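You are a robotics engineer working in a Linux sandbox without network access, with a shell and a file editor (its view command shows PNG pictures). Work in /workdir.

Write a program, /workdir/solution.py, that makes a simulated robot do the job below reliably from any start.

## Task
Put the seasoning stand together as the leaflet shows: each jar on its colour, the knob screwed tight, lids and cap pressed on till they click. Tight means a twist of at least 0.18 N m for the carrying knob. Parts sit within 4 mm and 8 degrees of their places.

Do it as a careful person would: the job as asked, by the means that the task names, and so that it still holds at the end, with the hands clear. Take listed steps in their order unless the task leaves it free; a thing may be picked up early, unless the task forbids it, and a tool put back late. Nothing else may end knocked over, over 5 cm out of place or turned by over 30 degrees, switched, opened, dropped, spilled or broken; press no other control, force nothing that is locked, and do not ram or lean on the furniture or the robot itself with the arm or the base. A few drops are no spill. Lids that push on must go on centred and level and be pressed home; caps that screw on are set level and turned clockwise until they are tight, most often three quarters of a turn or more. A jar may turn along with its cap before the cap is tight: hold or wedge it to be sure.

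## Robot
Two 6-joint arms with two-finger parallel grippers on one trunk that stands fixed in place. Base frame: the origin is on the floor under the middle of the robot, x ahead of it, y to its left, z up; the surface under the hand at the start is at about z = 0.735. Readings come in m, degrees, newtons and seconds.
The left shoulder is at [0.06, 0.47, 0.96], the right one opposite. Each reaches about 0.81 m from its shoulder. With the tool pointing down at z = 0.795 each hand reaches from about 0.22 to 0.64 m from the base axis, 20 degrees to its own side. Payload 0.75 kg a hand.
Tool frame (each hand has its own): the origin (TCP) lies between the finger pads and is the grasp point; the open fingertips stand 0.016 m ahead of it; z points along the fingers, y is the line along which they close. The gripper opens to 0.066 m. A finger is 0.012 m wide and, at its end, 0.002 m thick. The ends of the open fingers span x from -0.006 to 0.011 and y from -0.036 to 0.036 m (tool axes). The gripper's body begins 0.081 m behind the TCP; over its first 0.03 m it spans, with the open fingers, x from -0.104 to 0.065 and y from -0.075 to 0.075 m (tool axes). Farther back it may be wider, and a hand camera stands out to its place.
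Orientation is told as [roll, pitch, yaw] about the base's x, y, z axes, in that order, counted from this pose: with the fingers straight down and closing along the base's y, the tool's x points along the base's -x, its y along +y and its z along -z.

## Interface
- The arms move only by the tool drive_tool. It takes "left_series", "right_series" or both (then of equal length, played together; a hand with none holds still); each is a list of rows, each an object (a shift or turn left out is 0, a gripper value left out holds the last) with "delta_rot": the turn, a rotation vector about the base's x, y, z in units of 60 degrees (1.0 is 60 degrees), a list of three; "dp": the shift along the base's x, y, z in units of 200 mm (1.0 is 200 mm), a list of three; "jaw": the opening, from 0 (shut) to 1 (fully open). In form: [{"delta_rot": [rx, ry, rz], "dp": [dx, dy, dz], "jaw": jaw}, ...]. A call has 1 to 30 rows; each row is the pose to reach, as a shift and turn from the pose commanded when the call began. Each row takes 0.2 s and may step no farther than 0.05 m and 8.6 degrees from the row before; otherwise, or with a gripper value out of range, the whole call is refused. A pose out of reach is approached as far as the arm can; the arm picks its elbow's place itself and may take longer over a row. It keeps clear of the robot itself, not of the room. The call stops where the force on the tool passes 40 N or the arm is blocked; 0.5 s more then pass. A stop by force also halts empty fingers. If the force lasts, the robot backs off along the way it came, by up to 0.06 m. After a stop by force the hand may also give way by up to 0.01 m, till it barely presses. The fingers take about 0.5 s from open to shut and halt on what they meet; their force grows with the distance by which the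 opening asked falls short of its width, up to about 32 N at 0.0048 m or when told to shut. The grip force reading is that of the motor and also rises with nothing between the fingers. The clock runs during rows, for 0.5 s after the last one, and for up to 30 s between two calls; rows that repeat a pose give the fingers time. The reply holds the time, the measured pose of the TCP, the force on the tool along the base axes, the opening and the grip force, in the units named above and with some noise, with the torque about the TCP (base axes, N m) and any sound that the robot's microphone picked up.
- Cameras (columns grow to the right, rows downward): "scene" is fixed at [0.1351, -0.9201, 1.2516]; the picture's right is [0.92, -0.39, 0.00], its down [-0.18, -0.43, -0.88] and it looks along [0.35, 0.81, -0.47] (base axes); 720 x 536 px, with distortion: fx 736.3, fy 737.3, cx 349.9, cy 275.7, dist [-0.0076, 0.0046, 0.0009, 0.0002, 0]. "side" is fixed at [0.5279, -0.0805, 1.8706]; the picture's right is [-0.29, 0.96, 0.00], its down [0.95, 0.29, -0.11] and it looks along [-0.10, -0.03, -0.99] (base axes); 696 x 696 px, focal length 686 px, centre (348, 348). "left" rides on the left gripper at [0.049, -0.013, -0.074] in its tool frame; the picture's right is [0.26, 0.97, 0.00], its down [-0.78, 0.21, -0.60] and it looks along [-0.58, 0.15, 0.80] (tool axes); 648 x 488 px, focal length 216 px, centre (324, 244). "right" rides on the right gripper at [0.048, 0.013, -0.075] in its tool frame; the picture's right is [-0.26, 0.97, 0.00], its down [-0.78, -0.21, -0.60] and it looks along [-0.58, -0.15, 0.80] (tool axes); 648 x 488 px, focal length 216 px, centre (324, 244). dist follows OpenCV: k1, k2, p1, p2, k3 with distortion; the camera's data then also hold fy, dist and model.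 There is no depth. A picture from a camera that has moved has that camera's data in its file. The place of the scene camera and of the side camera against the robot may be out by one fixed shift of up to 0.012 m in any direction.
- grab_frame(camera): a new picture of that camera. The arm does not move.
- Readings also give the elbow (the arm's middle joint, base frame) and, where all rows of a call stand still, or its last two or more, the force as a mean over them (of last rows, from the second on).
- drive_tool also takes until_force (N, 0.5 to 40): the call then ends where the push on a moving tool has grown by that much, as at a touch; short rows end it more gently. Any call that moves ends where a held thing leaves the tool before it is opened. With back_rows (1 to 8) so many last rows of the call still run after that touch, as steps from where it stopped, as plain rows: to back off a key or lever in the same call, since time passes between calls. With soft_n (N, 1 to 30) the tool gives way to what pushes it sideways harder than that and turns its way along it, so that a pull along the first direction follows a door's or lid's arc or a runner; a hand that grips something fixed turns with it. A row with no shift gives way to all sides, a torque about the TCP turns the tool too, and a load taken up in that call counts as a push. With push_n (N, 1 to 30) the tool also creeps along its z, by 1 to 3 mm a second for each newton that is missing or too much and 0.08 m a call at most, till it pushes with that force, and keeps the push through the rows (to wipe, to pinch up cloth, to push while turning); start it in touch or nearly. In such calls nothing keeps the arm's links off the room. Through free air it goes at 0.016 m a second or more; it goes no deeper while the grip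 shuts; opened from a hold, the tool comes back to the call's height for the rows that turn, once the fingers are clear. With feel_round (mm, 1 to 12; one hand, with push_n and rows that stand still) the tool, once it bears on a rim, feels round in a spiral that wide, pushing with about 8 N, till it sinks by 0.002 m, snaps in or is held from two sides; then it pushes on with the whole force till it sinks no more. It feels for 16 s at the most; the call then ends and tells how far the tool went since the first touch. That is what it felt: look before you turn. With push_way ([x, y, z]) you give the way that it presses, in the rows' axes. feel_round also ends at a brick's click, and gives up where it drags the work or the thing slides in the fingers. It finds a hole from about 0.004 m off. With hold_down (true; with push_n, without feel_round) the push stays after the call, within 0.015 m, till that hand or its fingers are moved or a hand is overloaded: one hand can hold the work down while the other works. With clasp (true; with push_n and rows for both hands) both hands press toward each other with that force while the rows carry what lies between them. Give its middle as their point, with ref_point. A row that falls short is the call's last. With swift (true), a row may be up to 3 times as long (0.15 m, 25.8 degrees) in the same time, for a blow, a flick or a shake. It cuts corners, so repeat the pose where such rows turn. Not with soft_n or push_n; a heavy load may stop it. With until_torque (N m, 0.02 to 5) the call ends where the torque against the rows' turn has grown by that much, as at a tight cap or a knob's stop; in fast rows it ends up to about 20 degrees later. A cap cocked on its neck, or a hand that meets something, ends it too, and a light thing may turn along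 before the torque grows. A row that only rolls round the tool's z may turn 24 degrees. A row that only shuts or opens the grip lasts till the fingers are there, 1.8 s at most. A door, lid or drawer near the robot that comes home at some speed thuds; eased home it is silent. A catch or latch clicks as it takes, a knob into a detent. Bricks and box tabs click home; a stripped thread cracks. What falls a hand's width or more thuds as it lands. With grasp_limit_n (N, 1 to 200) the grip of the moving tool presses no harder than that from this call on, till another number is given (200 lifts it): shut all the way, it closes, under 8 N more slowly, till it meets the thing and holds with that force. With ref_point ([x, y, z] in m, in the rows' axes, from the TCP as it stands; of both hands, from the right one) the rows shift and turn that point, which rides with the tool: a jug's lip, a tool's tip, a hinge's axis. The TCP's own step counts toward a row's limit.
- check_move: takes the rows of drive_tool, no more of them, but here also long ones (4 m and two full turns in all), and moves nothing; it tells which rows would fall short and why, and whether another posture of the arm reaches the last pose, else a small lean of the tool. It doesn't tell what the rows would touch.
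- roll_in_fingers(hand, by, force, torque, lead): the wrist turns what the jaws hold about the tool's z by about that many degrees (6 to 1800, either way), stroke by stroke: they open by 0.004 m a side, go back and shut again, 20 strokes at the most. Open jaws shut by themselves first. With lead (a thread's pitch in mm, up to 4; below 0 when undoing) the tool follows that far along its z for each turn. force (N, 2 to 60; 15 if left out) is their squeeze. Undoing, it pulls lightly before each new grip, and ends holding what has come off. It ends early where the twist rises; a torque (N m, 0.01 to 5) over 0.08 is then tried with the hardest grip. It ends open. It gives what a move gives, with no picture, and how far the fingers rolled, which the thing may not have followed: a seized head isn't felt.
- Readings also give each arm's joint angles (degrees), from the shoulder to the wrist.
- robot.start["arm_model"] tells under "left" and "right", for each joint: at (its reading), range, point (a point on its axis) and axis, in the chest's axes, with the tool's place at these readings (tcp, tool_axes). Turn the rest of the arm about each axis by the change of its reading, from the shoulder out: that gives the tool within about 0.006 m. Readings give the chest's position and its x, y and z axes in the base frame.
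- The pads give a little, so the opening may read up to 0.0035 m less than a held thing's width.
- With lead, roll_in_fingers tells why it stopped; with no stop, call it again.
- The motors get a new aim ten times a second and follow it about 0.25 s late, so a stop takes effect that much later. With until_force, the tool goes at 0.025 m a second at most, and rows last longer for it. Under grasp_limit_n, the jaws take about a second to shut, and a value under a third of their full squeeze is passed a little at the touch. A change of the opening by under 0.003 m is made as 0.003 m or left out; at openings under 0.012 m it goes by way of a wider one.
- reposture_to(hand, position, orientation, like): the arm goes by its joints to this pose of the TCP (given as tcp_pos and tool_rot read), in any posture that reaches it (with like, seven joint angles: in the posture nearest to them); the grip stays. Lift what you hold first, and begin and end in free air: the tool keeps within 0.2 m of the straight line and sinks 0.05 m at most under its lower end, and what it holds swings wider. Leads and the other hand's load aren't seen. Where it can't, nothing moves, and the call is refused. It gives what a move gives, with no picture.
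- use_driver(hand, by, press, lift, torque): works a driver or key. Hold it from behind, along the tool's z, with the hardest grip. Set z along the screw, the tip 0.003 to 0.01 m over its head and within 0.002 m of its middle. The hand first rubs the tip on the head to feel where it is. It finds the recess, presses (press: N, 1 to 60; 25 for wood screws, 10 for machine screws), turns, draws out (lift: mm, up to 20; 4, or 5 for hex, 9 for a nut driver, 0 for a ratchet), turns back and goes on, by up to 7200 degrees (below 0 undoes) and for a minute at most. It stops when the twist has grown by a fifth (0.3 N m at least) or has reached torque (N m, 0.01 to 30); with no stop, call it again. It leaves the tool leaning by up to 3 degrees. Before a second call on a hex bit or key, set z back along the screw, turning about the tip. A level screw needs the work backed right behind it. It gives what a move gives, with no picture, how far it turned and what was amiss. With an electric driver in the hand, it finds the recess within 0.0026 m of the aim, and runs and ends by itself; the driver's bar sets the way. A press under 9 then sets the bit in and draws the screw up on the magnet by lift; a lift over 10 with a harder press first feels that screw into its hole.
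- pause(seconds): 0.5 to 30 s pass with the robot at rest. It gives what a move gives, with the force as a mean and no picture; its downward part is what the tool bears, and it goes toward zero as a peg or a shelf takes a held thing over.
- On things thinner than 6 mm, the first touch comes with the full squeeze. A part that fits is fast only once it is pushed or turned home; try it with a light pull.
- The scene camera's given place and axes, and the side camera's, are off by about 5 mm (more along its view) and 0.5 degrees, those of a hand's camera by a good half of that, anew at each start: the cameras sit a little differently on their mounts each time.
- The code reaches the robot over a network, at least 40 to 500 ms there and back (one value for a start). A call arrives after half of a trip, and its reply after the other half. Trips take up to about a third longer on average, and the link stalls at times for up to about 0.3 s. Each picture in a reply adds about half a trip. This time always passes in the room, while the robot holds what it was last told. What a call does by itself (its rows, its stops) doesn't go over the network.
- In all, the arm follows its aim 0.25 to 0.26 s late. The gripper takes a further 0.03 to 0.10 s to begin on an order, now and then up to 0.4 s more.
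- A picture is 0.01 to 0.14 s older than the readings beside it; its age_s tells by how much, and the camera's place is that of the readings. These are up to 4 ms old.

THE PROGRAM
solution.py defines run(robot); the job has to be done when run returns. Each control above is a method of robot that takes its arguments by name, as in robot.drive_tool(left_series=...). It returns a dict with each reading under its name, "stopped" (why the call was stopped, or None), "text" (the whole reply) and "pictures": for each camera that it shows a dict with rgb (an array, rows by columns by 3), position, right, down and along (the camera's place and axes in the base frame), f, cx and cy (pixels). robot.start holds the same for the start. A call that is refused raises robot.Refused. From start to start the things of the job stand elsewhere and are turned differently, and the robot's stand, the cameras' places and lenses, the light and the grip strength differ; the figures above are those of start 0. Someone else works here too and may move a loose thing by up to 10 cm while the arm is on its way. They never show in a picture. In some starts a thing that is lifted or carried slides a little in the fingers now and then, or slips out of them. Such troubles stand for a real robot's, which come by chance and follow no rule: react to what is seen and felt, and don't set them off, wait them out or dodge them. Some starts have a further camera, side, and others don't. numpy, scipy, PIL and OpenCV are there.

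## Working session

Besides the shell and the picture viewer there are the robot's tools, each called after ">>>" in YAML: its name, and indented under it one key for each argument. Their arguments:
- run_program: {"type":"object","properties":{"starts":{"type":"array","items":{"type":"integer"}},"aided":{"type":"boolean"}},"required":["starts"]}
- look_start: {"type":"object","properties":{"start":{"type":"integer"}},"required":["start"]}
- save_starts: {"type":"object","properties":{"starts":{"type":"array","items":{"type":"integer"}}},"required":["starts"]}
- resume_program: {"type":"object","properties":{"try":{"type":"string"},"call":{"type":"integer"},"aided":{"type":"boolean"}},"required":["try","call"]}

Start 0 reads:
t: 0.0
left_tcp_pos: [0.3479, 0.0559, 0.9899]
left_tool_rot: [1.1, 0.8, -0.3]
left_wrist_force: [-0.6, 0.3, -0.5]
left_moment: [0.0, 0.01, 0.02]
left_gripper_width: 0.066
left_gripper_force: 0.1
left_joint angles: [55.2, 31.9, 0.0, 56.8, 0.1, 92.6, 54.8]
left_elbow: [0.1801, 0.298, 1.1831]
right_tcp_pos: [0.3739, -0.3078, 1.076]
right_tool_rot: [-0.5, 1.0, 0.2]
right_wrist_force: [-0.2, -0.4, 0.0]
right_moment: [0.01, 0.0, 0.01]
right_gripper_width: 0.066
right_gripper_force: 0.1
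right_joint angles: [27.3, -0.4, 0.0, 87.5, 0.0, 94.0, 27.1]
right_elbow: [0.111, -0.4441, 1.2601]
chest position: [-0.0, 0.0, 0.9599]
chest axes: [[1.0, 0.0, 0.0], [0.0, 1.0, 0.0], [0.0, 0.0, 1.0]]
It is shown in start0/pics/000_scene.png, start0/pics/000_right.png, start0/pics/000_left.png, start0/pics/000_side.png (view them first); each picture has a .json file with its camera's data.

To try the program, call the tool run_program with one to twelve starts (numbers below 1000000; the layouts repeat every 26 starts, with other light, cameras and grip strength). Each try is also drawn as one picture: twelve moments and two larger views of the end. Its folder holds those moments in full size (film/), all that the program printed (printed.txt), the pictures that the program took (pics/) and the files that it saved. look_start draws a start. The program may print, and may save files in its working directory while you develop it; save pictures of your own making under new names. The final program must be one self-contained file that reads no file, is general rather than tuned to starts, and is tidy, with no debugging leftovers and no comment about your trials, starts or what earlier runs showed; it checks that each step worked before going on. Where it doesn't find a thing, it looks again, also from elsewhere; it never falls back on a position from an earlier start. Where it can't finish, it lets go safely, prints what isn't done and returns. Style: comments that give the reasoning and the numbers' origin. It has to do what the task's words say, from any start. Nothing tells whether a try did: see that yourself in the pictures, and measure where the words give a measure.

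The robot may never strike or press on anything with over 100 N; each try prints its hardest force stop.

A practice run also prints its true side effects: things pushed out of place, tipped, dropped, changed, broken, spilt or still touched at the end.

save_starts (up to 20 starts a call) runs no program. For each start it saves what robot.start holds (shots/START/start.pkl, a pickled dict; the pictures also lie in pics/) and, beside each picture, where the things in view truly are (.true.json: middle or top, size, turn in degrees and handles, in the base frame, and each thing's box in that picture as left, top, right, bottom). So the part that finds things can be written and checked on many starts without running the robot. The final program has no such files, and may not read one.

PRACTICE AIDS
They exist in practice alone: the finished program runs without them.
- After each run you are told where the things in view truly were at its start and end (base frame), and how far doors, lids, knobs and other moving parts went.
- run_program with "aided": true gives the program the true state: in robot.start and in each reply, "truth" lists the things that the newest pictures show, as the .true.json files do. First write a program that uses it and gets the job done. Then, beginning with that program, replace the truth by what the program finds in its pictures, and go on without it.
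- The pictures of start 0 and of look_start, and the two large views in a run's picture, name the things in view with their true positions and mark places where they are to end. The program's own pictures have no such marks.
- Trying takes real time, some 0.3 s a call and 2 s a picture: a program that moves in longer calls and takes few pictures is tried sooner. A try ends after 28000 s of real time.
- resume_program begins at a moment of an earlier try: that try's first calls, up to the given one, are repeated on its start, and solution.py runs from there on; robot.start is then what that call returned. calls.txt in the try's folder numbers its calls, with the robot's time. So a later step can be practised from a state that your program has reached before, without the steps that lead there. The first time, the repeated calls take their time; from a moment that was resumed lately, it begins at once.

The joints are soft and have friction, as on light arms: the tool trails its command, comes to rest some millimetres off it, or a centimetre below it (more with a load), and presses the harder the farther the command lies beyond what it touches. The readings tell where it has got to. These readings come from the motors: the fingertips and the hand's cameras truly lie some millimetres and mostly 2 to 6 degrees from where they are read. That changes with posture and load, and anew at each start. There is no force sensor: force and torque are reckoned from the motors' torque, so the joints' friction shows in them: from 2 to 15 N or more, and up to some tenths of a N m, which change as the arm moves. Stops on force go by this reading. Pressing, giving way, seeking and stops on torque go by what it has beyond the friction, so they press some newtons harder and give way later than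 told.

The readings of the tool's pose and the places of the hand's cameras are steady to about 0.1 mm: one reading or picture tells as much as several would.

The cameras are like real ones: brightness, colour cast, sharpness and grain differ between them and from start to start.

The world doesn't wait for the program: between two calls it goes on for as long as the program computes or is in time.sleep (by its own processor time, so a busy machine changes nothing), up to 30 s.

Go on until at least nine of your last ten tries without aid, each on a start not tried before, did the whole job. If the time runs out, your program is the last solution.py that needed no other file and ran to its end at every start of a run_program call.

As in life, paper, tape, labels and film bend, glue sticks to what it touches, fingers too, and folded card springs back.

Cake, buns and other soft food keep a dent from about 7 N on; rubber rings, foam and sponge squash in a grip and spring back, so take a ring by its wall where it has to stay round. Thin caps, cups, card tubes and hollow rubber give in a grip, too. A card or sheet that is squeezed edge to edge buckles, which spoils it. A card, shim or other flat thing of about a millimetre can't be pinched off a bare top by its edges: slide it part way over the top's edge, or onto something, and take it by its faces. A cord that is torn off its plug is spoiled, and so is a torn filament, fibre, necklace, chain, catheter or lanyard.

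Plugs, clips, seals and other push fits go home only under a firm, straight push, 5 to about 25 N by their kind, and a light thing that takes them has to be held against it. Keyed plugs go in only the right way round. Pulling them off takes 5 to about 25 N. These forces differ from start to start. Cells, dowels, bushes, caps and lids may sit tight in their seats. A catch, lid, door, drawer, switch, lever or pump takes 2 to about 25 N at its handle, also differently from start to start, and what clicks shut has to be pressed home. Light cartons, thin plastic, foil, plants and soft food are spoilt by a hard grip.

```bash
cd /workdir; ls -laR . | head -60; cat start0/pics/*.json; nproc; free -g; python3 -c "import cv2, scipy, numpy; print(cv2.__version__, scipy.__version__, numpy.__version__)"; python3 --version
```

```text
.:
total 16
drwxr-xr-x  4 agent agent 4096 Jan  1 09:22 .
drwxr-xr-x 22 root  root  4096 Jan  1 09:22 ..
drwxr-xr-x  2 agent agent 4096 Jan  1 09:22 pics
drwxr-xr-x  3 agent agent 4096 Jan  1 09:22 start0

./pics:
total 8
drwxr-xr-x 2 agent agent 4096 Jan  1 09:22 .
drwxr-xr-x 4 agent agent 4096 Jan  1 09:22 ..

./start0:
total 12
drwxr-xr-x 3 agent agent 4096 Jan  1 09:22 .
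drwxr-xr-x 4 agent agent 4096 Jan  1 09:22 ..
drwxr-xr-x 2 agent agent 4096 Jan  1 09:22 pics

./start0/pics:
total 2220
drwxr-xr-x 2 agent agent   4096 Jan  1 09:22 .
drwxr-xr-x 3 agent agent   4096 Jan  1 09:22 ..
-rw-r--r-- 1 agent agent    198 Jan  1  1970 000_left.json
-rw-r--r-- 1 agent agent 437324 Jan  1  1970 000_left.png
-rw-r--r-- 1 agent agent    199 Jan  1  1970 000_right.json
-rw-r--r-- 1 agent agent 498809 Jan  1  1970 000_right.png
-rw-r--r-- 1 agent agent    277 Jan  1  1970 000_scene.json
-rw-r--r-- 1 agent agent 614168 Jan  1  1970 000_scene.png
-rw-r--r-- 1 agent agent    197 Jan  1  1970 000_side.json
-rw-r--r-- 1 agent agent 695307 Jan  1  1970 000_side.png
{"position": [0.2997, 0.0425, 1.0643], "right": [-0.2489, 0.9683, 0.0231], "down": [0.7857, 0.1879, 0.5894], "along": [0.5664, 0.1649, -0.8075], "f": 216.4, "cx": 324.0, "cy": 244.0, "age_s": 0.033}{"position": [0.3262, -0.2941, 1.1511], "right": [0.2539, 0.9671, -0.0119], "down": [0.786, -0.1991, 0.5851], "along": [0.5636, -0.158, -0.8108], "f": 216.4, "cx": 324.0, "cy": 244.0, "age_s": 0.036}{"position": [0.1351, -0.9201, 1.2516], "right": [0.9206, -0.3906, 0.0], "down": [-0.1825, -0.4302, -0.8841], "along": [0.3453, 0.8139, -0.4673], "f": 736.3, "cx": 349.9, "cy": 275.7, "fy": 737.3, "dist": [-0.0076, 0.0046, 0.0009, 0.0002, 0], "model": "radial", "age_s": 0.035}{"position": [0.5279, -0.0805, 1.8706], "right": [-0.2888, 0.9574, 0.0], "down": [0.952, 0.2872, -0.1055], "along": [-0.101, -0.0305, -0.9944], "f": 685.9, "cx": 348.0, "cy": 348.0, "age_s": 0.037}2
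               total        used        free      shared  buff/cache   available
Mem:               3           0           3           0           0           3
Swap:              0           0           0
4.12.0 1.16.1 2.3.5
Python 3.13.15
```

View /workdir/start0/pics/000_scene.png

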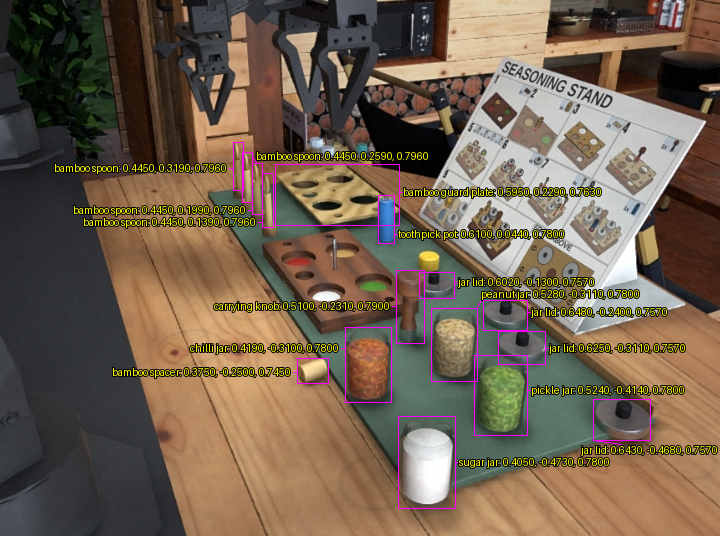

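View /workdir/start0/pics/000_right.png

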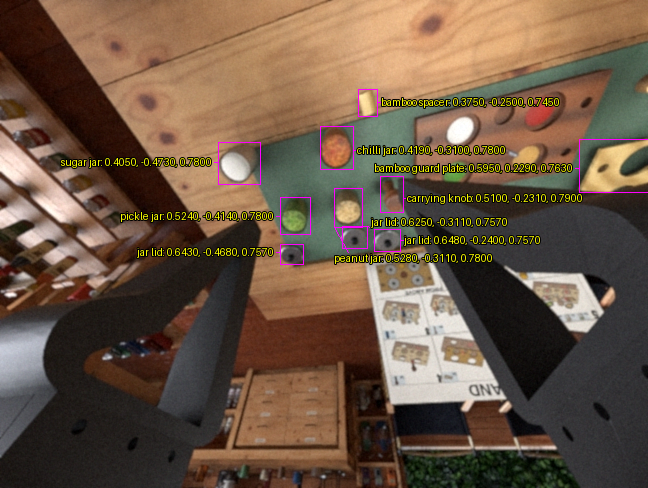

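View /workdir/start0/pics/000_left.png

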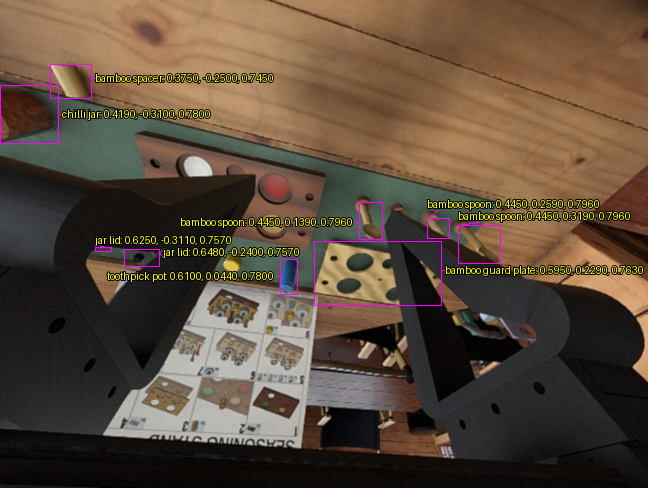

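View /workdir/start0/pics/000_side.png

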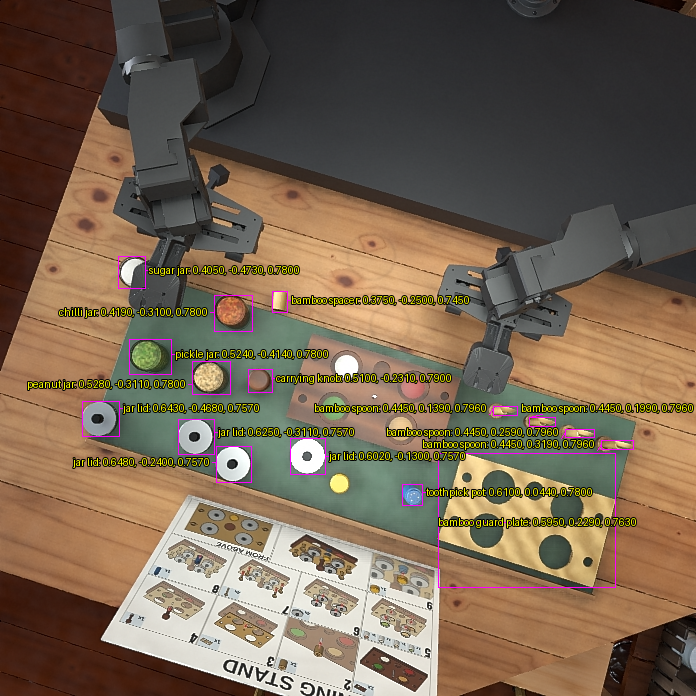

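>>> save_starts:
  starts: [0,1,2,3,4,5,6,7,8,9,10,11,12]

```text
shots/0: start.pkl, pics/000_scene.true.json, pics/000_right.true.json, pics/000_left.true.json, pics/000_side.true.json
shots/1: start.pkl, pics/000_scene.true.json, pics/000_right.true.json, pics/000_left.true.json, pics/000_side.true.json
shots/2: start.pkl, pics/000_scene.true.json, pics/000_right.true.json, pics/000_left.true.json, pics/000_side.true.json
shots/3: start.pkl, pics/000_scene.true.json, pics/000_right.true.json, pics/000_left.true.json, pics/000_side.true.json
shots/4: start.pkl, pics/000_scene.true.json, pics/000_right.true.json, pics/000_left.true.json, pics/000_side.true.json
shots/5: start.pkl, pics/000_scene.true.json, pics/000_right.true.json, pics/000_left.true.json, pics/000_side.true.json
shots/6: start.pkl, pics/000_scene.true.json, pics/000_right.true.json, pics/000_left.true.json, pics/000_side.true.json
shots/7: start.pkl, pics/000_scene.true.json, pics/000_right.true.json, pics/000_left.true.json, pics/000_side.true.json
shots/8: start.pkl, pics/000_scene.true.json, pics/000_right.true.json, pics/000_left.true.json, pics/000_side.true.json
shots/9: start.pkl, pics/000_scene.true.json, pics/000_right.true.json, pics/000_left.true.json, pics/000_side.true.json
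shots/10: start.pkl, pics/000_scene.true.json, pics/000_right.true.json, pics/000_left.true.json, pics/000_side.true.json
shots/11: start.pkl, pics/000_scene.true.json, pics/000_right.true.json, pics/000_left.true.json, pics/000_side.true.json
shots/12: start.pkl, pics/000_scene.true.json, pics/000_right.true.json, pics/000_left.true.json, pics/000_side.true.json
```

```bash
cd /workdir; ls -la shots/0 shots/0/pics; cat shots/0/pics/000_side.true.json; echo; python3 -c "
import pickle
d=pickle.load(open('shots/0/start.pkl','rb'))
for k,v in d.items():
    if k=='pictures':
        for c,p in v.items(): print(c,{kk:(vv if kk!='rgb' else vv.shape) for kk,vv in p.items()})
    else: print(k,v)
"
```

```text
shots/0:
total 4420
drwxr-xr-x  3 agent agent    4096 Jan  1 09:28 .
drwxr-xr-x 15 agent agent    4096 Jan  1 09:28 ..
drwxr-xr-x  2 agent agent    4096 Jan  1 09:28 pics
-rw-r--r--  1 agent agent 4513471 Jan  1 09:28 start.pkl

shots/0/pics:
total 2260
drwxr-xr-x 2 agent agent   4096 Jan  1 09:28 .
drwxr-xr-x 3 agent agent   4096 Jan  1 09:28 ..
-rw-r--r-- 1 agent agent    198 Jan  1  1970 000_left.json
-rw-r--r-- 1 agent agent 442702 Jan  1  1970 000_left.png
-rw-r--r-- 1 agent agent   2559 Jan  1  1970 000_left.true.json
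-rw-r--r-- 1 agent agent    199 Jan  1  1970 000_right.json
-rw-r--r-- 1 agent agent 512825 Jan  1  1970 000_right.png
-rw-r--r-- 1 agent agent   2596 Jan  1  1970 000_right.true.json
-rw-r--r-- 1 agent agent    277 Jan  1  1970 000_scene.json
-rw-r--r-- 1 agent agent 612072 Jan  1  1970 000_scene.png
-rw-r--r-- 1 agent agent   2771 Jan  1  1970 000_scene.true.json
-rw-r--r-- 1 agent agent    197 Jan  1  1970 000_side.json
-rw-r--r-- 1 agent agent 692385 Jan  1  1970 000_side.png
-rw-r--r-- 1 agent agent   2770 Jan  1  1970 000_side.true.json
{"time_s": 0.0, "things": [{"name": "bamboo spacer", "centre": [0.375, -0.25, 0.745], "size": [0.022, 0.022, 0.03], "yaw": -82.0, "tilt": 90, "foot_top_z": [0.731, 0.76], "box": [272, 291, 287, 312]}, {"name": "bamboo guard plate", "centre": [0.595, 0.229, 0.763], "size": [0.25, 0.14, 0.005], "yaw": -90.0, "tilt": 0, "foot_top_z": [0.761, 0.766], "box": [438, 453, 615, 587]}, {"name": "chilli jar", "centre": [0.419, -0.31, 0.78], "size": [0.05, 0.05, 0.07], "yaw": -52.0, "tilt": 0, "foot_top_z": [0.745, 0.815], "box": [214, 295, 252, 331]}, {"name": "sugar jar", "centre": [0.405, -0.473, 0.78], "size": [0.05, 0.05, 0.07], "yaw": 106.0, "tilt": 0, "foot_top_z": [0.745, 0.815], "box": [118, 256, 145, 288]}, {"name": "peanut jar", "centre": [0.528, -0.311, 0.78], "size": [0.05, 0.05, 0.07], "yaw": -90.0, "tilt": 0, "foot_top_z": [0.745, 0.815], "box": [192, 361, 230, 394]}, {"name": "pickle jar", "centre": [0.524, -0.414, 0.78], "size": [0.05, 0.05, 0.07], "yaw": -74.0, "tilt": 0, "foot_top_z": [0.745, 0.815], "box": [129, 339, 171, 374]}, {"name": "bamboo spoon", "centre": [0.445, 0.319, 0.796], "size": [0.026, 0.012, 0.103], "yaw": -90.0, "tilt": 0, "foot_top_z": [0.745, 0.848], "box": [601, 440, 633, 449]}, {"name": "bamboo spoon",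 "centre": [0.445, 0.259, 0.796], "size": [0.026, 0.012, 0.103], "yaw": -90.0, "tilt": 0, "foot_top_z": [0.745, 0.848], "box": [565, 429, 594, 437]}, {"name": "bamboo spoon", "centre": [0.445, 0.199, 0.796], "size": [0.026, 0.012, 0.103], "yaw": -90.0, "tilt": 0, "foot_top_z": [0.745, 0.848], "box": [529, 417, 555, 426]}, {"name": "bamboo spoon", "centre": [0.445, 0.139, 0.796], "size": [0.026, 0.012, 0.103], "yaw": -90.0, "tilt": 0, "foot_top_z": [0.745, 0.848], "box": [493, 406, 517, 415]}, {"name": "toothpick pot", "centre": [0.61, 0.044, 0.78], "size": [0.026, 0.025, 0.07], "yaw": -162.0, "tilt": 0, "foot_top_z": [0.745, 0.815], "box": [402, 484, 422, 505]}, {"name": "carrying knob", "centre": [0.51, -0.231, 0.79], "size": [0.034, 0.034, 0.09], "yaw": -90.0, "tilt": 0, "foot_top_z": [0.745, 0.835], "box": [248, 369, 272, 392]}, {"name": "jar lid", "centre": [0.602, -0.13, 0.757], "size": [0.056, 0.056, 0.025], "yaw": -179.0, "tilt": 0, "foot_top_z": [0.745, 0.77], "box": [290, 438, 325, 474]}, {"name": "jar lid", "centre": [0.648, -0.24, 0.757], "size": [0.056, 0.056, 0.025], "yaw": -89.0, "tilt": 0, "foot_top_z": [0.745, 0.77], "box": [216, 446, 251, 482]}, {"name": "jar lid", "centre": [0.625, -0.311, 0.757], "size": [0.056, 0.056, 0.025], "yaw": -90.0, "tilt": 0, "foot_top_z": [0.745, 0.77], "box": [178, 419, 214, 454]}, {"name": "jar lid", "centre": [0.643, -0.468, 0.757], "size": [0.056, 0.056, 0.025], "yaw": -154.0, "tilt": 0, "foot_top_z": [0.745, 0.77], "box": [82, 401, 119, 436]}]}
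stopped None
text t: 0.0
left_tcp_pos: [0.3479, 0.0559, 0.9899]
left_tool_rot: [1.1, 0.8, -0.3]
left_wrist_force: [-0.6, 0.3, -0.5]
left_moment: [0.0, 0.01, 0.02]
left_gripper_width: 0.066
left_gripper_force: 0.1
left_joint angles: [55.2, 31.9, 0.0, 56.8, 0.1, 92.6, 54.8]
left_elbow: [0.1801, 0.298, 1.1831]
right_tcp_pos: [0.3739, -0.3078, 1.076]
right_tool_rot: [-0.5, 1.0, 0.2]
right_wrist_force: [-0.2, -0.4, 0.0]
right_moment: [0.01, 0.0, 0.01]
right_gripper_width: 0.066
right_gripper_force: 0.1
right_joint angles: [27.3, -0.4, 0.0, 87.5, 0.0, 94.0, 27.1]
right_elbow: [0.111, -0.4441, 1.2601]
chest position: [-0.0, 0.0, 0.9599]
chest axes: [[1.0, 0.0, 0.0], [0.0, 1.0, 0.0], [0.0, 0.0, 1.0]]
t 0.0
left_tcp_pos [0.3479, 0.0559, 0.9899]
left_tool_rot [1.1, 0.8, -0.3]
left_wrist_force [-0.6, 0.3, -0.5]
left_moment [0.0, 0.01, 0.02]
left_gripper_width 0.066
left_gripper_force 0.1
left_joint angles [55.2, 31.9, 0.0, 56.8, 0.1, 92.6, 54.8]
left_elbow [0.1801, 0.298, 1.1831]
right_tcp_pos [0.3739, -0.3078, 1.076]
right_tool_rot [-0.5, 1.0, 0.2]
right_wrist_force [-0.2, -0.4, 0.0]
right_moment [0.01, 0.0, 0.01]
right_gripper_width 0.066
right_gripper_force 0.1
right_joint angles [27.3, -0.4, 0.0, 87.5, 0.0, 94.0, 27.1]
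right_elbow [0.111, -0.4441, 1.2601]
chest position [-0.0, 0.0, 0.9599]
chest axes [[1.0, 0.0, 0.0], [0.0, 1.0, 0.0], [0.0, 0.0, 1.0]]
scene {'position': array([ 0.1351, -0.9201,  1.2516]), 'right': array([ 0.9206, -0.3906,  0.    ]), 'down': array([-0.1825, -0.4302, -0.8841]), 'along': array([ 0.3453,  0.8139, -0.4673]), 'f': 736.3, 'cx': 349.9, 'cy': 275.7, 'fy': 737.3, 'dist': array([-0.0076,  0.0046,  0.0009,  0.0002,  0.    ]), 'model': 'radial', 'age_s': 0.035, 'rgb': (536, 720, 3)}
right {'position': array([ 0.3262, -0.2941,  1.1511]), 'right': array([ 0.2539,  0.9671, -0.0119]), 'down': array([ 0.786 , -0.1991,  0.5851]), 'along': array([ 0.5636, -0.158 , -0.8108]), 'f': 216.4, 'cx': 324.0, 'cy': 244.0, 'age_s': 0.036, 'rgb': (488, 648, 3)}
left {'position': array([0.2997, 0.0425, 1.0643]), 'right': array([-0.2489,  0.9683,  0.0231]), 'down': array([0.7857, 0.1879, 0.5894]), 'along': array([ 0.5664,  0.1649, -0.8075]), 'f': 216.4, 'cx': 324.0, 'cy': 244.0, 'age_s': 0.033, 'rgb': (488, 648, 3)}
side {'position': array([ 0.5279, -0.0805,  1.8706]), 'right': array([-0.2888,  0.9574,  0.    ]), 'down': array([ 0.952 ,  0.2872, -0.1055]), 'along': array([-0.101 , -0.0305, -0.9944]), 'f': 685.9, 'cx': 348.0, 'cy': 348.0, 'age_s': 0.037, 'rgb': (696, 696, 3)}
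arm_model {'left': {'at': [55.16, 31.94, 0.0, 56.82, 0.07, 92.64, 54.81], 'range': [[-175.0, 175.0], [-104.0, 70.0], [0.0, 0.0], [2.0, 178.0], [-175.0, 175.0], [-105.0, 126.0], [-175.0, 175.0]], 'point': [[0.06, 0.47, -0.048], [0.06, 0.47, 0.0], [0.06, 0.47, 0.0], [0.1795, 0.2983, 0.2231], [0.2937, 0.1341, 0.2274], [0.3509, 0.0521, 0.2296], [0.3493, 0.0541, 0.1248]], 'axis': [[0.0, 0.0, -1.0], [0.8208, 0.5712, 0.0], [0.0, 0.0, 0.0], [0.8208, 0.5712, 0.0], [-0.5711, 0.8206, -0.0216], [0.8208, 0.5712, -0.0012], [0.015, -0.0194, 0.9997]], 'slides': [False, False, False, False, False, False, False], 'tcp': [0.3479, 0.0559, 0.0299], 'tool_axes': [[-0.9999, 0.0054, 0.0143], [0.0056, 0.9998, 0.0193], [-0.0142, 0.0194, -0.9997]]}, 'right': {'at': [27.3, -0.4, 0.0, 87.48, 0.03, 94.03, 27.05], 'range': [[-175.0, 175.0], [-104.0, 70.0], [0.0, 0.0], [2.0, 178.0], [-175.0, 175.0], [-105.0, 126.0], [-175.0, 175.0]], 'point': [[0.06, -0.47, -0.0481], [0.06, -0.47, 0.0], [0.06, -0.47, 0.0], [0.111, -0.4437, 0.3004], [0.2885, -0.352, 0.3106], [0.3773, -0.3062, 0.3157], [0.3755, -0.3071, 0.211]], 'axis': [[0.0, 0.0, 1.0], [-0.4586, 0.8886, 0.0], [0.0, 0.0, 0.0], [-0.4586, 0.8886, 0.0], [0.8875, 0.458, 0.051], [-0.4587, 0.8886, 0.0004], [-0.0174, -0.0085, -0.9998]], 'slides': [False, False, False, False, False, False, False], 'tcp': [0.3739, -0.3079, 0.116], 'tool_axes': [[-0.9999, -0.0034, 0.0166], [-0.0036, 1.0, -0.0084], [-0.0166, -0.0085, -0.9998]]}}
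```

>>> save_starts:
  starts: [13,14,15,16,17,18,19,20,21,22,23,24,25]

```text
shots/13: start.pkl, pics/000_scene.true.json, pics/000_right.true.json, pics/000_left.true.json, pics/000_side.true.json
shots/14: start.pkl, pics/000_scene.true.json, pics/000_right.true.json, pics/000_left.true.json, pics/000_side.true.json
shots/15: start.pkl, pics/000_scene.true.json, pics/000_right.true.json, pics/000_left.true.json, pics/000_side.true.json
shots/16: start.pkl, pics/000_scene.true.json, pics/000_right.true.json, pics/000_left.true.json, pics/000_side.true.json
shots/17: start.pkl, pics/000_scene.true.json, pics/000_right.true.json, pics/000_left.true.json, pics/000_side.true.json
shots/18: start.pkl, pics/000_scene.true.json, pics/000_right.true.json, pics/000_left.true.json, pics/000_side.true.json
shots/19: start.pkl, pics/000_scene.true.json, pics/000_right.true.json, pics/000_left.true.json, pics/000_side.true.json
shots/20: start.pkl, pics/000_scene.true.json, pics/000_right.true.json, pics/000_left.true.json, pics/000_side.true.json
shots/21: start.pkl, pics/000_scene.true.json, pics/000_right.true.json, pics/000_left.true.json, pics/000_side.true.json
shots/22: start.pkl, pics/000_scene.true.json, pics/000_right.true.json, pics/000_left.true.json, pics/000_side.true.json
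shots/23: start.pkl, pics/000_scene.true.json, pics/000_right.true.json, pics/000_left.true.json, pics/000_side.true.json
shots/24: start.pkl, pics/000_scene.true.json, pics/000_right.true.json, pics/000_left.true.json, pics/000_side.true.json
shots/25: start.pkl, pics/000_scene.true.json, pics/000_right.true.json, pics/000_left.true.json, pics/000_side.true.json
```

```bash
cd /workdir; mkdir -p v; python3 -c "
import pickle, cv2, numpy as np, json
for s in range(26):
    d=pickle.load(open(f'shots/{s}/start.pkl','rb'))
    P=d['pictures']
    print(s,[ (c,P[c]['rgb'].shape[:2],P[c]['f']) for c in P], P['scene']['position'], P['side']['position'] if 'side' in P else None, d['left_tcp_pos'], d['right_tcp_pos'], d['chest position'])
im=cv2.imread('shots/0/pics/000_scene.png')
cv2.imwrite('v/a.png',cv2.resize(im[40:360,400:720],None,fx=4,fy=4,interpolation=cv2.INTER_CUBIC))
im=cv2.imread('shots/0/pics/000_side.png')
cv2.imwrite('v/b.png',cv2.resize(im[480:696,90:450][::-1,::-1],None,fx=4,fy=4,interpolation=cv2.INTER_CUBIC))
cv2.imwrite('v/c.png',cv2.resize(im[240:610,60:660],None,fx=2.5,fy=2.5,interpolation=cv2.INTER_CUBIC))
"
```

```text
0 [('scene', (536, 720), 736.3), ('right', (488, 648), 216.4), ('left', (488, 648), 216.4), ('side', (696, 696), 685.9)] [ 0.1351 -0.9201  1.2516] [ 0.5279 -0.0805  1.8706] [0.3479, 0.0559, 0.9899] [0.3739, -0.3078, 1.076] [-0.0, 0.0, 0.9599]
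1 [('scene', (536, 720), 736.3), ('right', (488, 648), 216.4), ('left', (488, 648), 216.4), ('side', (696, 696), 605.3)] [-0.0378 -0.8786  1.135 ] [0.1715 0.0216 1.842 ] [0.3482, 0.0538, 0.9555] [0.4197, -0.3311, 1.0611] [0.0001, 0.0, 0.9599]
2 [('scene', (536, 720), 736.3), ('right', (488, 648), 216.4), ('left', (488, 648), 216.4), ('side', (696, 696), 700.4)] [ 0.0788 -0.8336  1.1488] [ 0.2642 -0.0157  1.8647] [0.2792, 0.0772, 1.0711] [0.3611, -0.2093, 1.0127] [0.0, -0.0, 0.9599]
3 [('scene', (536, 720), 711.4), ('right', (488, 648), 216.4), ('left', (488, 648), 216.4), ('side', (696, 696), 600.0)] [-0.0597 -0.8021  1.2087] [0.2273 0.0815 1.8264] [0.3459, 0.0698, 1.0347] [0.3403, -0.3028, 0.9983] [0.0, 0.0001, 0.96]
4 [('scene', (536, 720), 736.3), ('right', (488, 648), 216.4), ('left', (488, 648), 216.4), ('side', (696, 696), 646.8)] [0.0907 0.8022 1.0613] [ 0.1972 -0.0201  1.8767] [0.3413, 0.0883, 0.9834] [0.3617, -0.2709, 1.0027] [0.0001, 0.0001, 0.96]
5 [('scene', (536, 720), 736.3), ('right', (488, 648), 216.4), ('left', (488, 648), 216.4), ('side', (696, 696), 633.2)] [0.211  0.8309 1.1031] [0.4512 0.0938 1.8564] [0.3488, 0.0528, 0.9966] [0.3552, -0.2182, 1.0073] [-0.0, 0.0001, 0.9601]
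6 [('scene', (536, 720), 736.3), ('right', (488, 648), 216.4), ('left', (488, 648), 216.4), ('side', (696, 696), 600.3)] [ 0.2287 -0.974   1.161 ] [0.1783 0.1197 1.8146] [0.3508, 0.0264, 0.9549] [0.3685, -0.3151, 1.0689] [-0.0, -0.0001, 0.9601]
7 [('scene', (536, 720), 736.3), ('right', (488, 648), 216.4), ('left', (488, 648), 216.4), ('side', (696, 696), 618.3)] [0.1983 1.0519 1.0835] [0.1948 0.3186 1.8627] [0.3563, 0.2842, 0.995] [0.2769, -0.0802, 1.077] [-0.0001, 0.0, 0.9601]
8 [('scene', (536, 720), 736.3), ('right', (488, 648), 216.4), ('left', (488, 648), 216.4), ('side', (696, 696), 679.2)] [-0.1552 -1.1309  1.319 ] [ 0.5624 -0.0705  1.8568] [0.3445, 0.0745, 1.0119] [0.3468, -0.2338, 1.0822] [0.0, 0.0002, 0.9599]
9 [('scene', (536, 720), 736.3), ('right', (488, 648), 216.4), ('left', (488, 648), 216.4), ('side', (696, 696), 615.2)] [0.0395 1.0895 1.1388] [0.1847 0.0421 1.8543] [0.3505, 0.0372, 0.9552] [0.3989, -0.3572, 1.0417] [-0.0001, -0.0, 0.9598]
10 [('scene', (536, 720), 736.3), ('right', (488, 648), 216.4), ('left', (488, 648), 216.4), ('side', (696, 696), 799.8)] [ 0.0261 -0.8662  1.2426] [0.0552 0.2376 2.1604] [0.3421, 0.0877, 1.022] [0.3964, -0.2787, 1.0071] [-0.0001, 0.0001, 0.96]
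11 [('scene', (536, 720), 736.3), ('right', (488, 648), 216.4), ('left', (488, 648), 216.4), ('side', (696, 696), 630.1)] [ 0.2042 -0.9576  1.1736] [0.2533 0.1222 1.8347] [0.3478, 0.0541, 0.9554] [0.398, -0.3228, 1.0063] [0.0, -0.0, 0.96]
12 [('scene', (536, 720), 736.3), ('right', (488, 648), 216.4), ('left', (488, 648), 216.4), ('side', (696, 696), 649.8)] [ 0.1415 -1.2749  1.2365] [ 0.296  -0.3708  1.8   ] [0.2879, 0.0255, 1.039] [0.3404, -0.2424, 1.0809] [-0.0001, 0.0001, 0.9599]
13 [('scene', (536, 720), 736.3), ('right', (488, 648), 216.4), ('left', (488, 648), 216.4), ('side', (696, 696), 620.8)] [0.2393 0.7651 1.211 ] [0.2586 0.116  1.8398] [0.3521, 0.0159, 0.9967] [0.3915, -0.3681, 1.0273] [0.0002, 0.0001, 0.96]
14 [('scene', (536, 720), 736.3), ('right', (488, 648), 216.4), ('left', (488, 648), 216.4), ('side', (696, 696), 686.4)] [0.1748 0.8435 1.1945] [0.2751 0.2336 1.8316] [0.3373, 0.1058, 1.0396] [0.4173, -0.2676, 1.0097] [-0.0001, -0.0002, 0.9598]
15 [('scene', (536, 720), 736.3), ('right', (488, 648), 216.4), ('left', (488, 648), 216.4), ('side', (696, 696), 702.9)] [0.1081 0.85   1.1241] [ 0.1371 -0.0631  1.8104] [0.2769, 0.0844, 1.0476] [0.4597, -0.3248, 0.9882] [0.0, -0.0001, 0.96]
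16 [('scene', (536, 720), 667.7), ('right', (488, 648), 216.4), ('left', (488, 648), 216.4), ('side', (696, 696), 637.8)] [ 0.1845 -1.0013  1.2436] [ 0.256  -0.0494  1.8859] [0.2843, 0.0529, 1.0632] [0.3414, -0.2416, 1.0579] [-0.0001, -0.0001, 0.9601]
17 [('scene', (536, 720), 736.3), ('right', (488, 648), 216.4), ('left', (488, 648), 216.4), ('side', (696, 696), 646.0)] [ 0.0191 -0.9275  1.2319] [0.2211 0.1919 1.8343] [0.3445, 0.0765, 1.0237] [0.4249, -0.4082, 1.0191] [-0.0002, 0.0, 0.96]
18 [('scene', (536, 720), 736.3), ('right', (488, 648), 216.4), ('left', (488, 648), 216.4), ('side', (696, 696), 611.3)] [-0.0354 -1.3326  1.1959] [ 0.2479 -0.0387  1.8697] [0.3521, 0.0138, 0.9893] [0.3669, -0.3848, 1.0476] [0.0001, 0.0001, 0.96]
19 [('scene', (536, 720), 736.3), ('right', (488, 648), 216.4), ('left', (488, 648), 216.4), ('side', (696, 696), 640.0)] [ 0.0537 -0.981   1.1457] [0.1881 0.1937 1.8018] [0.3486, 0.0516, 0.9755] [0.454, -0.3629, 1.0207] [-0.0, 0.0001, 0.9601]
20 [('scene', (536, 720), 736.3), ('right', (488, 648), 216.4), ('left', (488, 648), 216.4), ('side', (696, 696), 671.7)] [-0.0212 -0.8569  1.2144] [ 0.5346 -0.0398  1.868 ] [0.3486, 0.0478, 0.9848] [0.3367, -0.2486, 1.0774] [-0.0001, -0.0003, 0.96]
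21 [('scene', (536, 720), 736.3), ('right', (488, 648), 216.4), ('left', (488, 648), 216.4), ('side', (696, 696), 667.2)] [ 0.0714 -1.2755  1.4236] [0.2548 0.1846 1.8375] [0.3495, 0.0447, 0.9555] [0.3921, -0.3166, 1.0421] [-0.0, 0.0001, 0.9602]
22 [('scene', (536, 720), 736.3), ('right', (488, 648), 216.4), ('left', (488, 648), 216.4), ('side', (696, 696), 828.0)] [ 0.1541 -0.8966  1.2318] [0.0912 0.2764 2.119 ] [0.3501, 0.0421, 0.9555] [0.3485, -0.2307, 1.0262] [-0.0, -0.0, 0.96]
23 [('scene', (536, 720), 736.3), ('right', (488, 648), 216.4), ('left', (488, 648), 216.4), ('side', (696, 696), 682.0)] [ 0.0468 -1.2765  1.4585] [0.2582 0.0597 1.8823] [0.3448, 0.0766, 1.0271] [0.3477, -0.2319, 1.0172] [-0.0001, 0.0001, 0.9601]
24 [('scene', (536, 720), 736.3), ('right', (488, 648), 216.4), ('left', (488, 648), 216.4), ('side', (696, 696), 614.7)] [ 0.0639 -1.2614  1.38  ] [0.1801 0.1189 1.843 ] [0.3479, 0.0605, 1.031] [0.3503, -0.2859, 1.0095] [0.0, -0.0, 0.96]
25 [('scene', (536, 720), 736.3), ('right', (488, 648), 216.4), ('left', (488, 648), 216.4), ('side', (696, 696), 587.5)] [ 0.2425 -0.9377  1.2402] [0.1256 0.0608 1.812 ] [0.3492, 0.0514, 0.9556] [0.3713, -0.3265, 1.0853] [-0.0, 0.0001, 0.96]
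```

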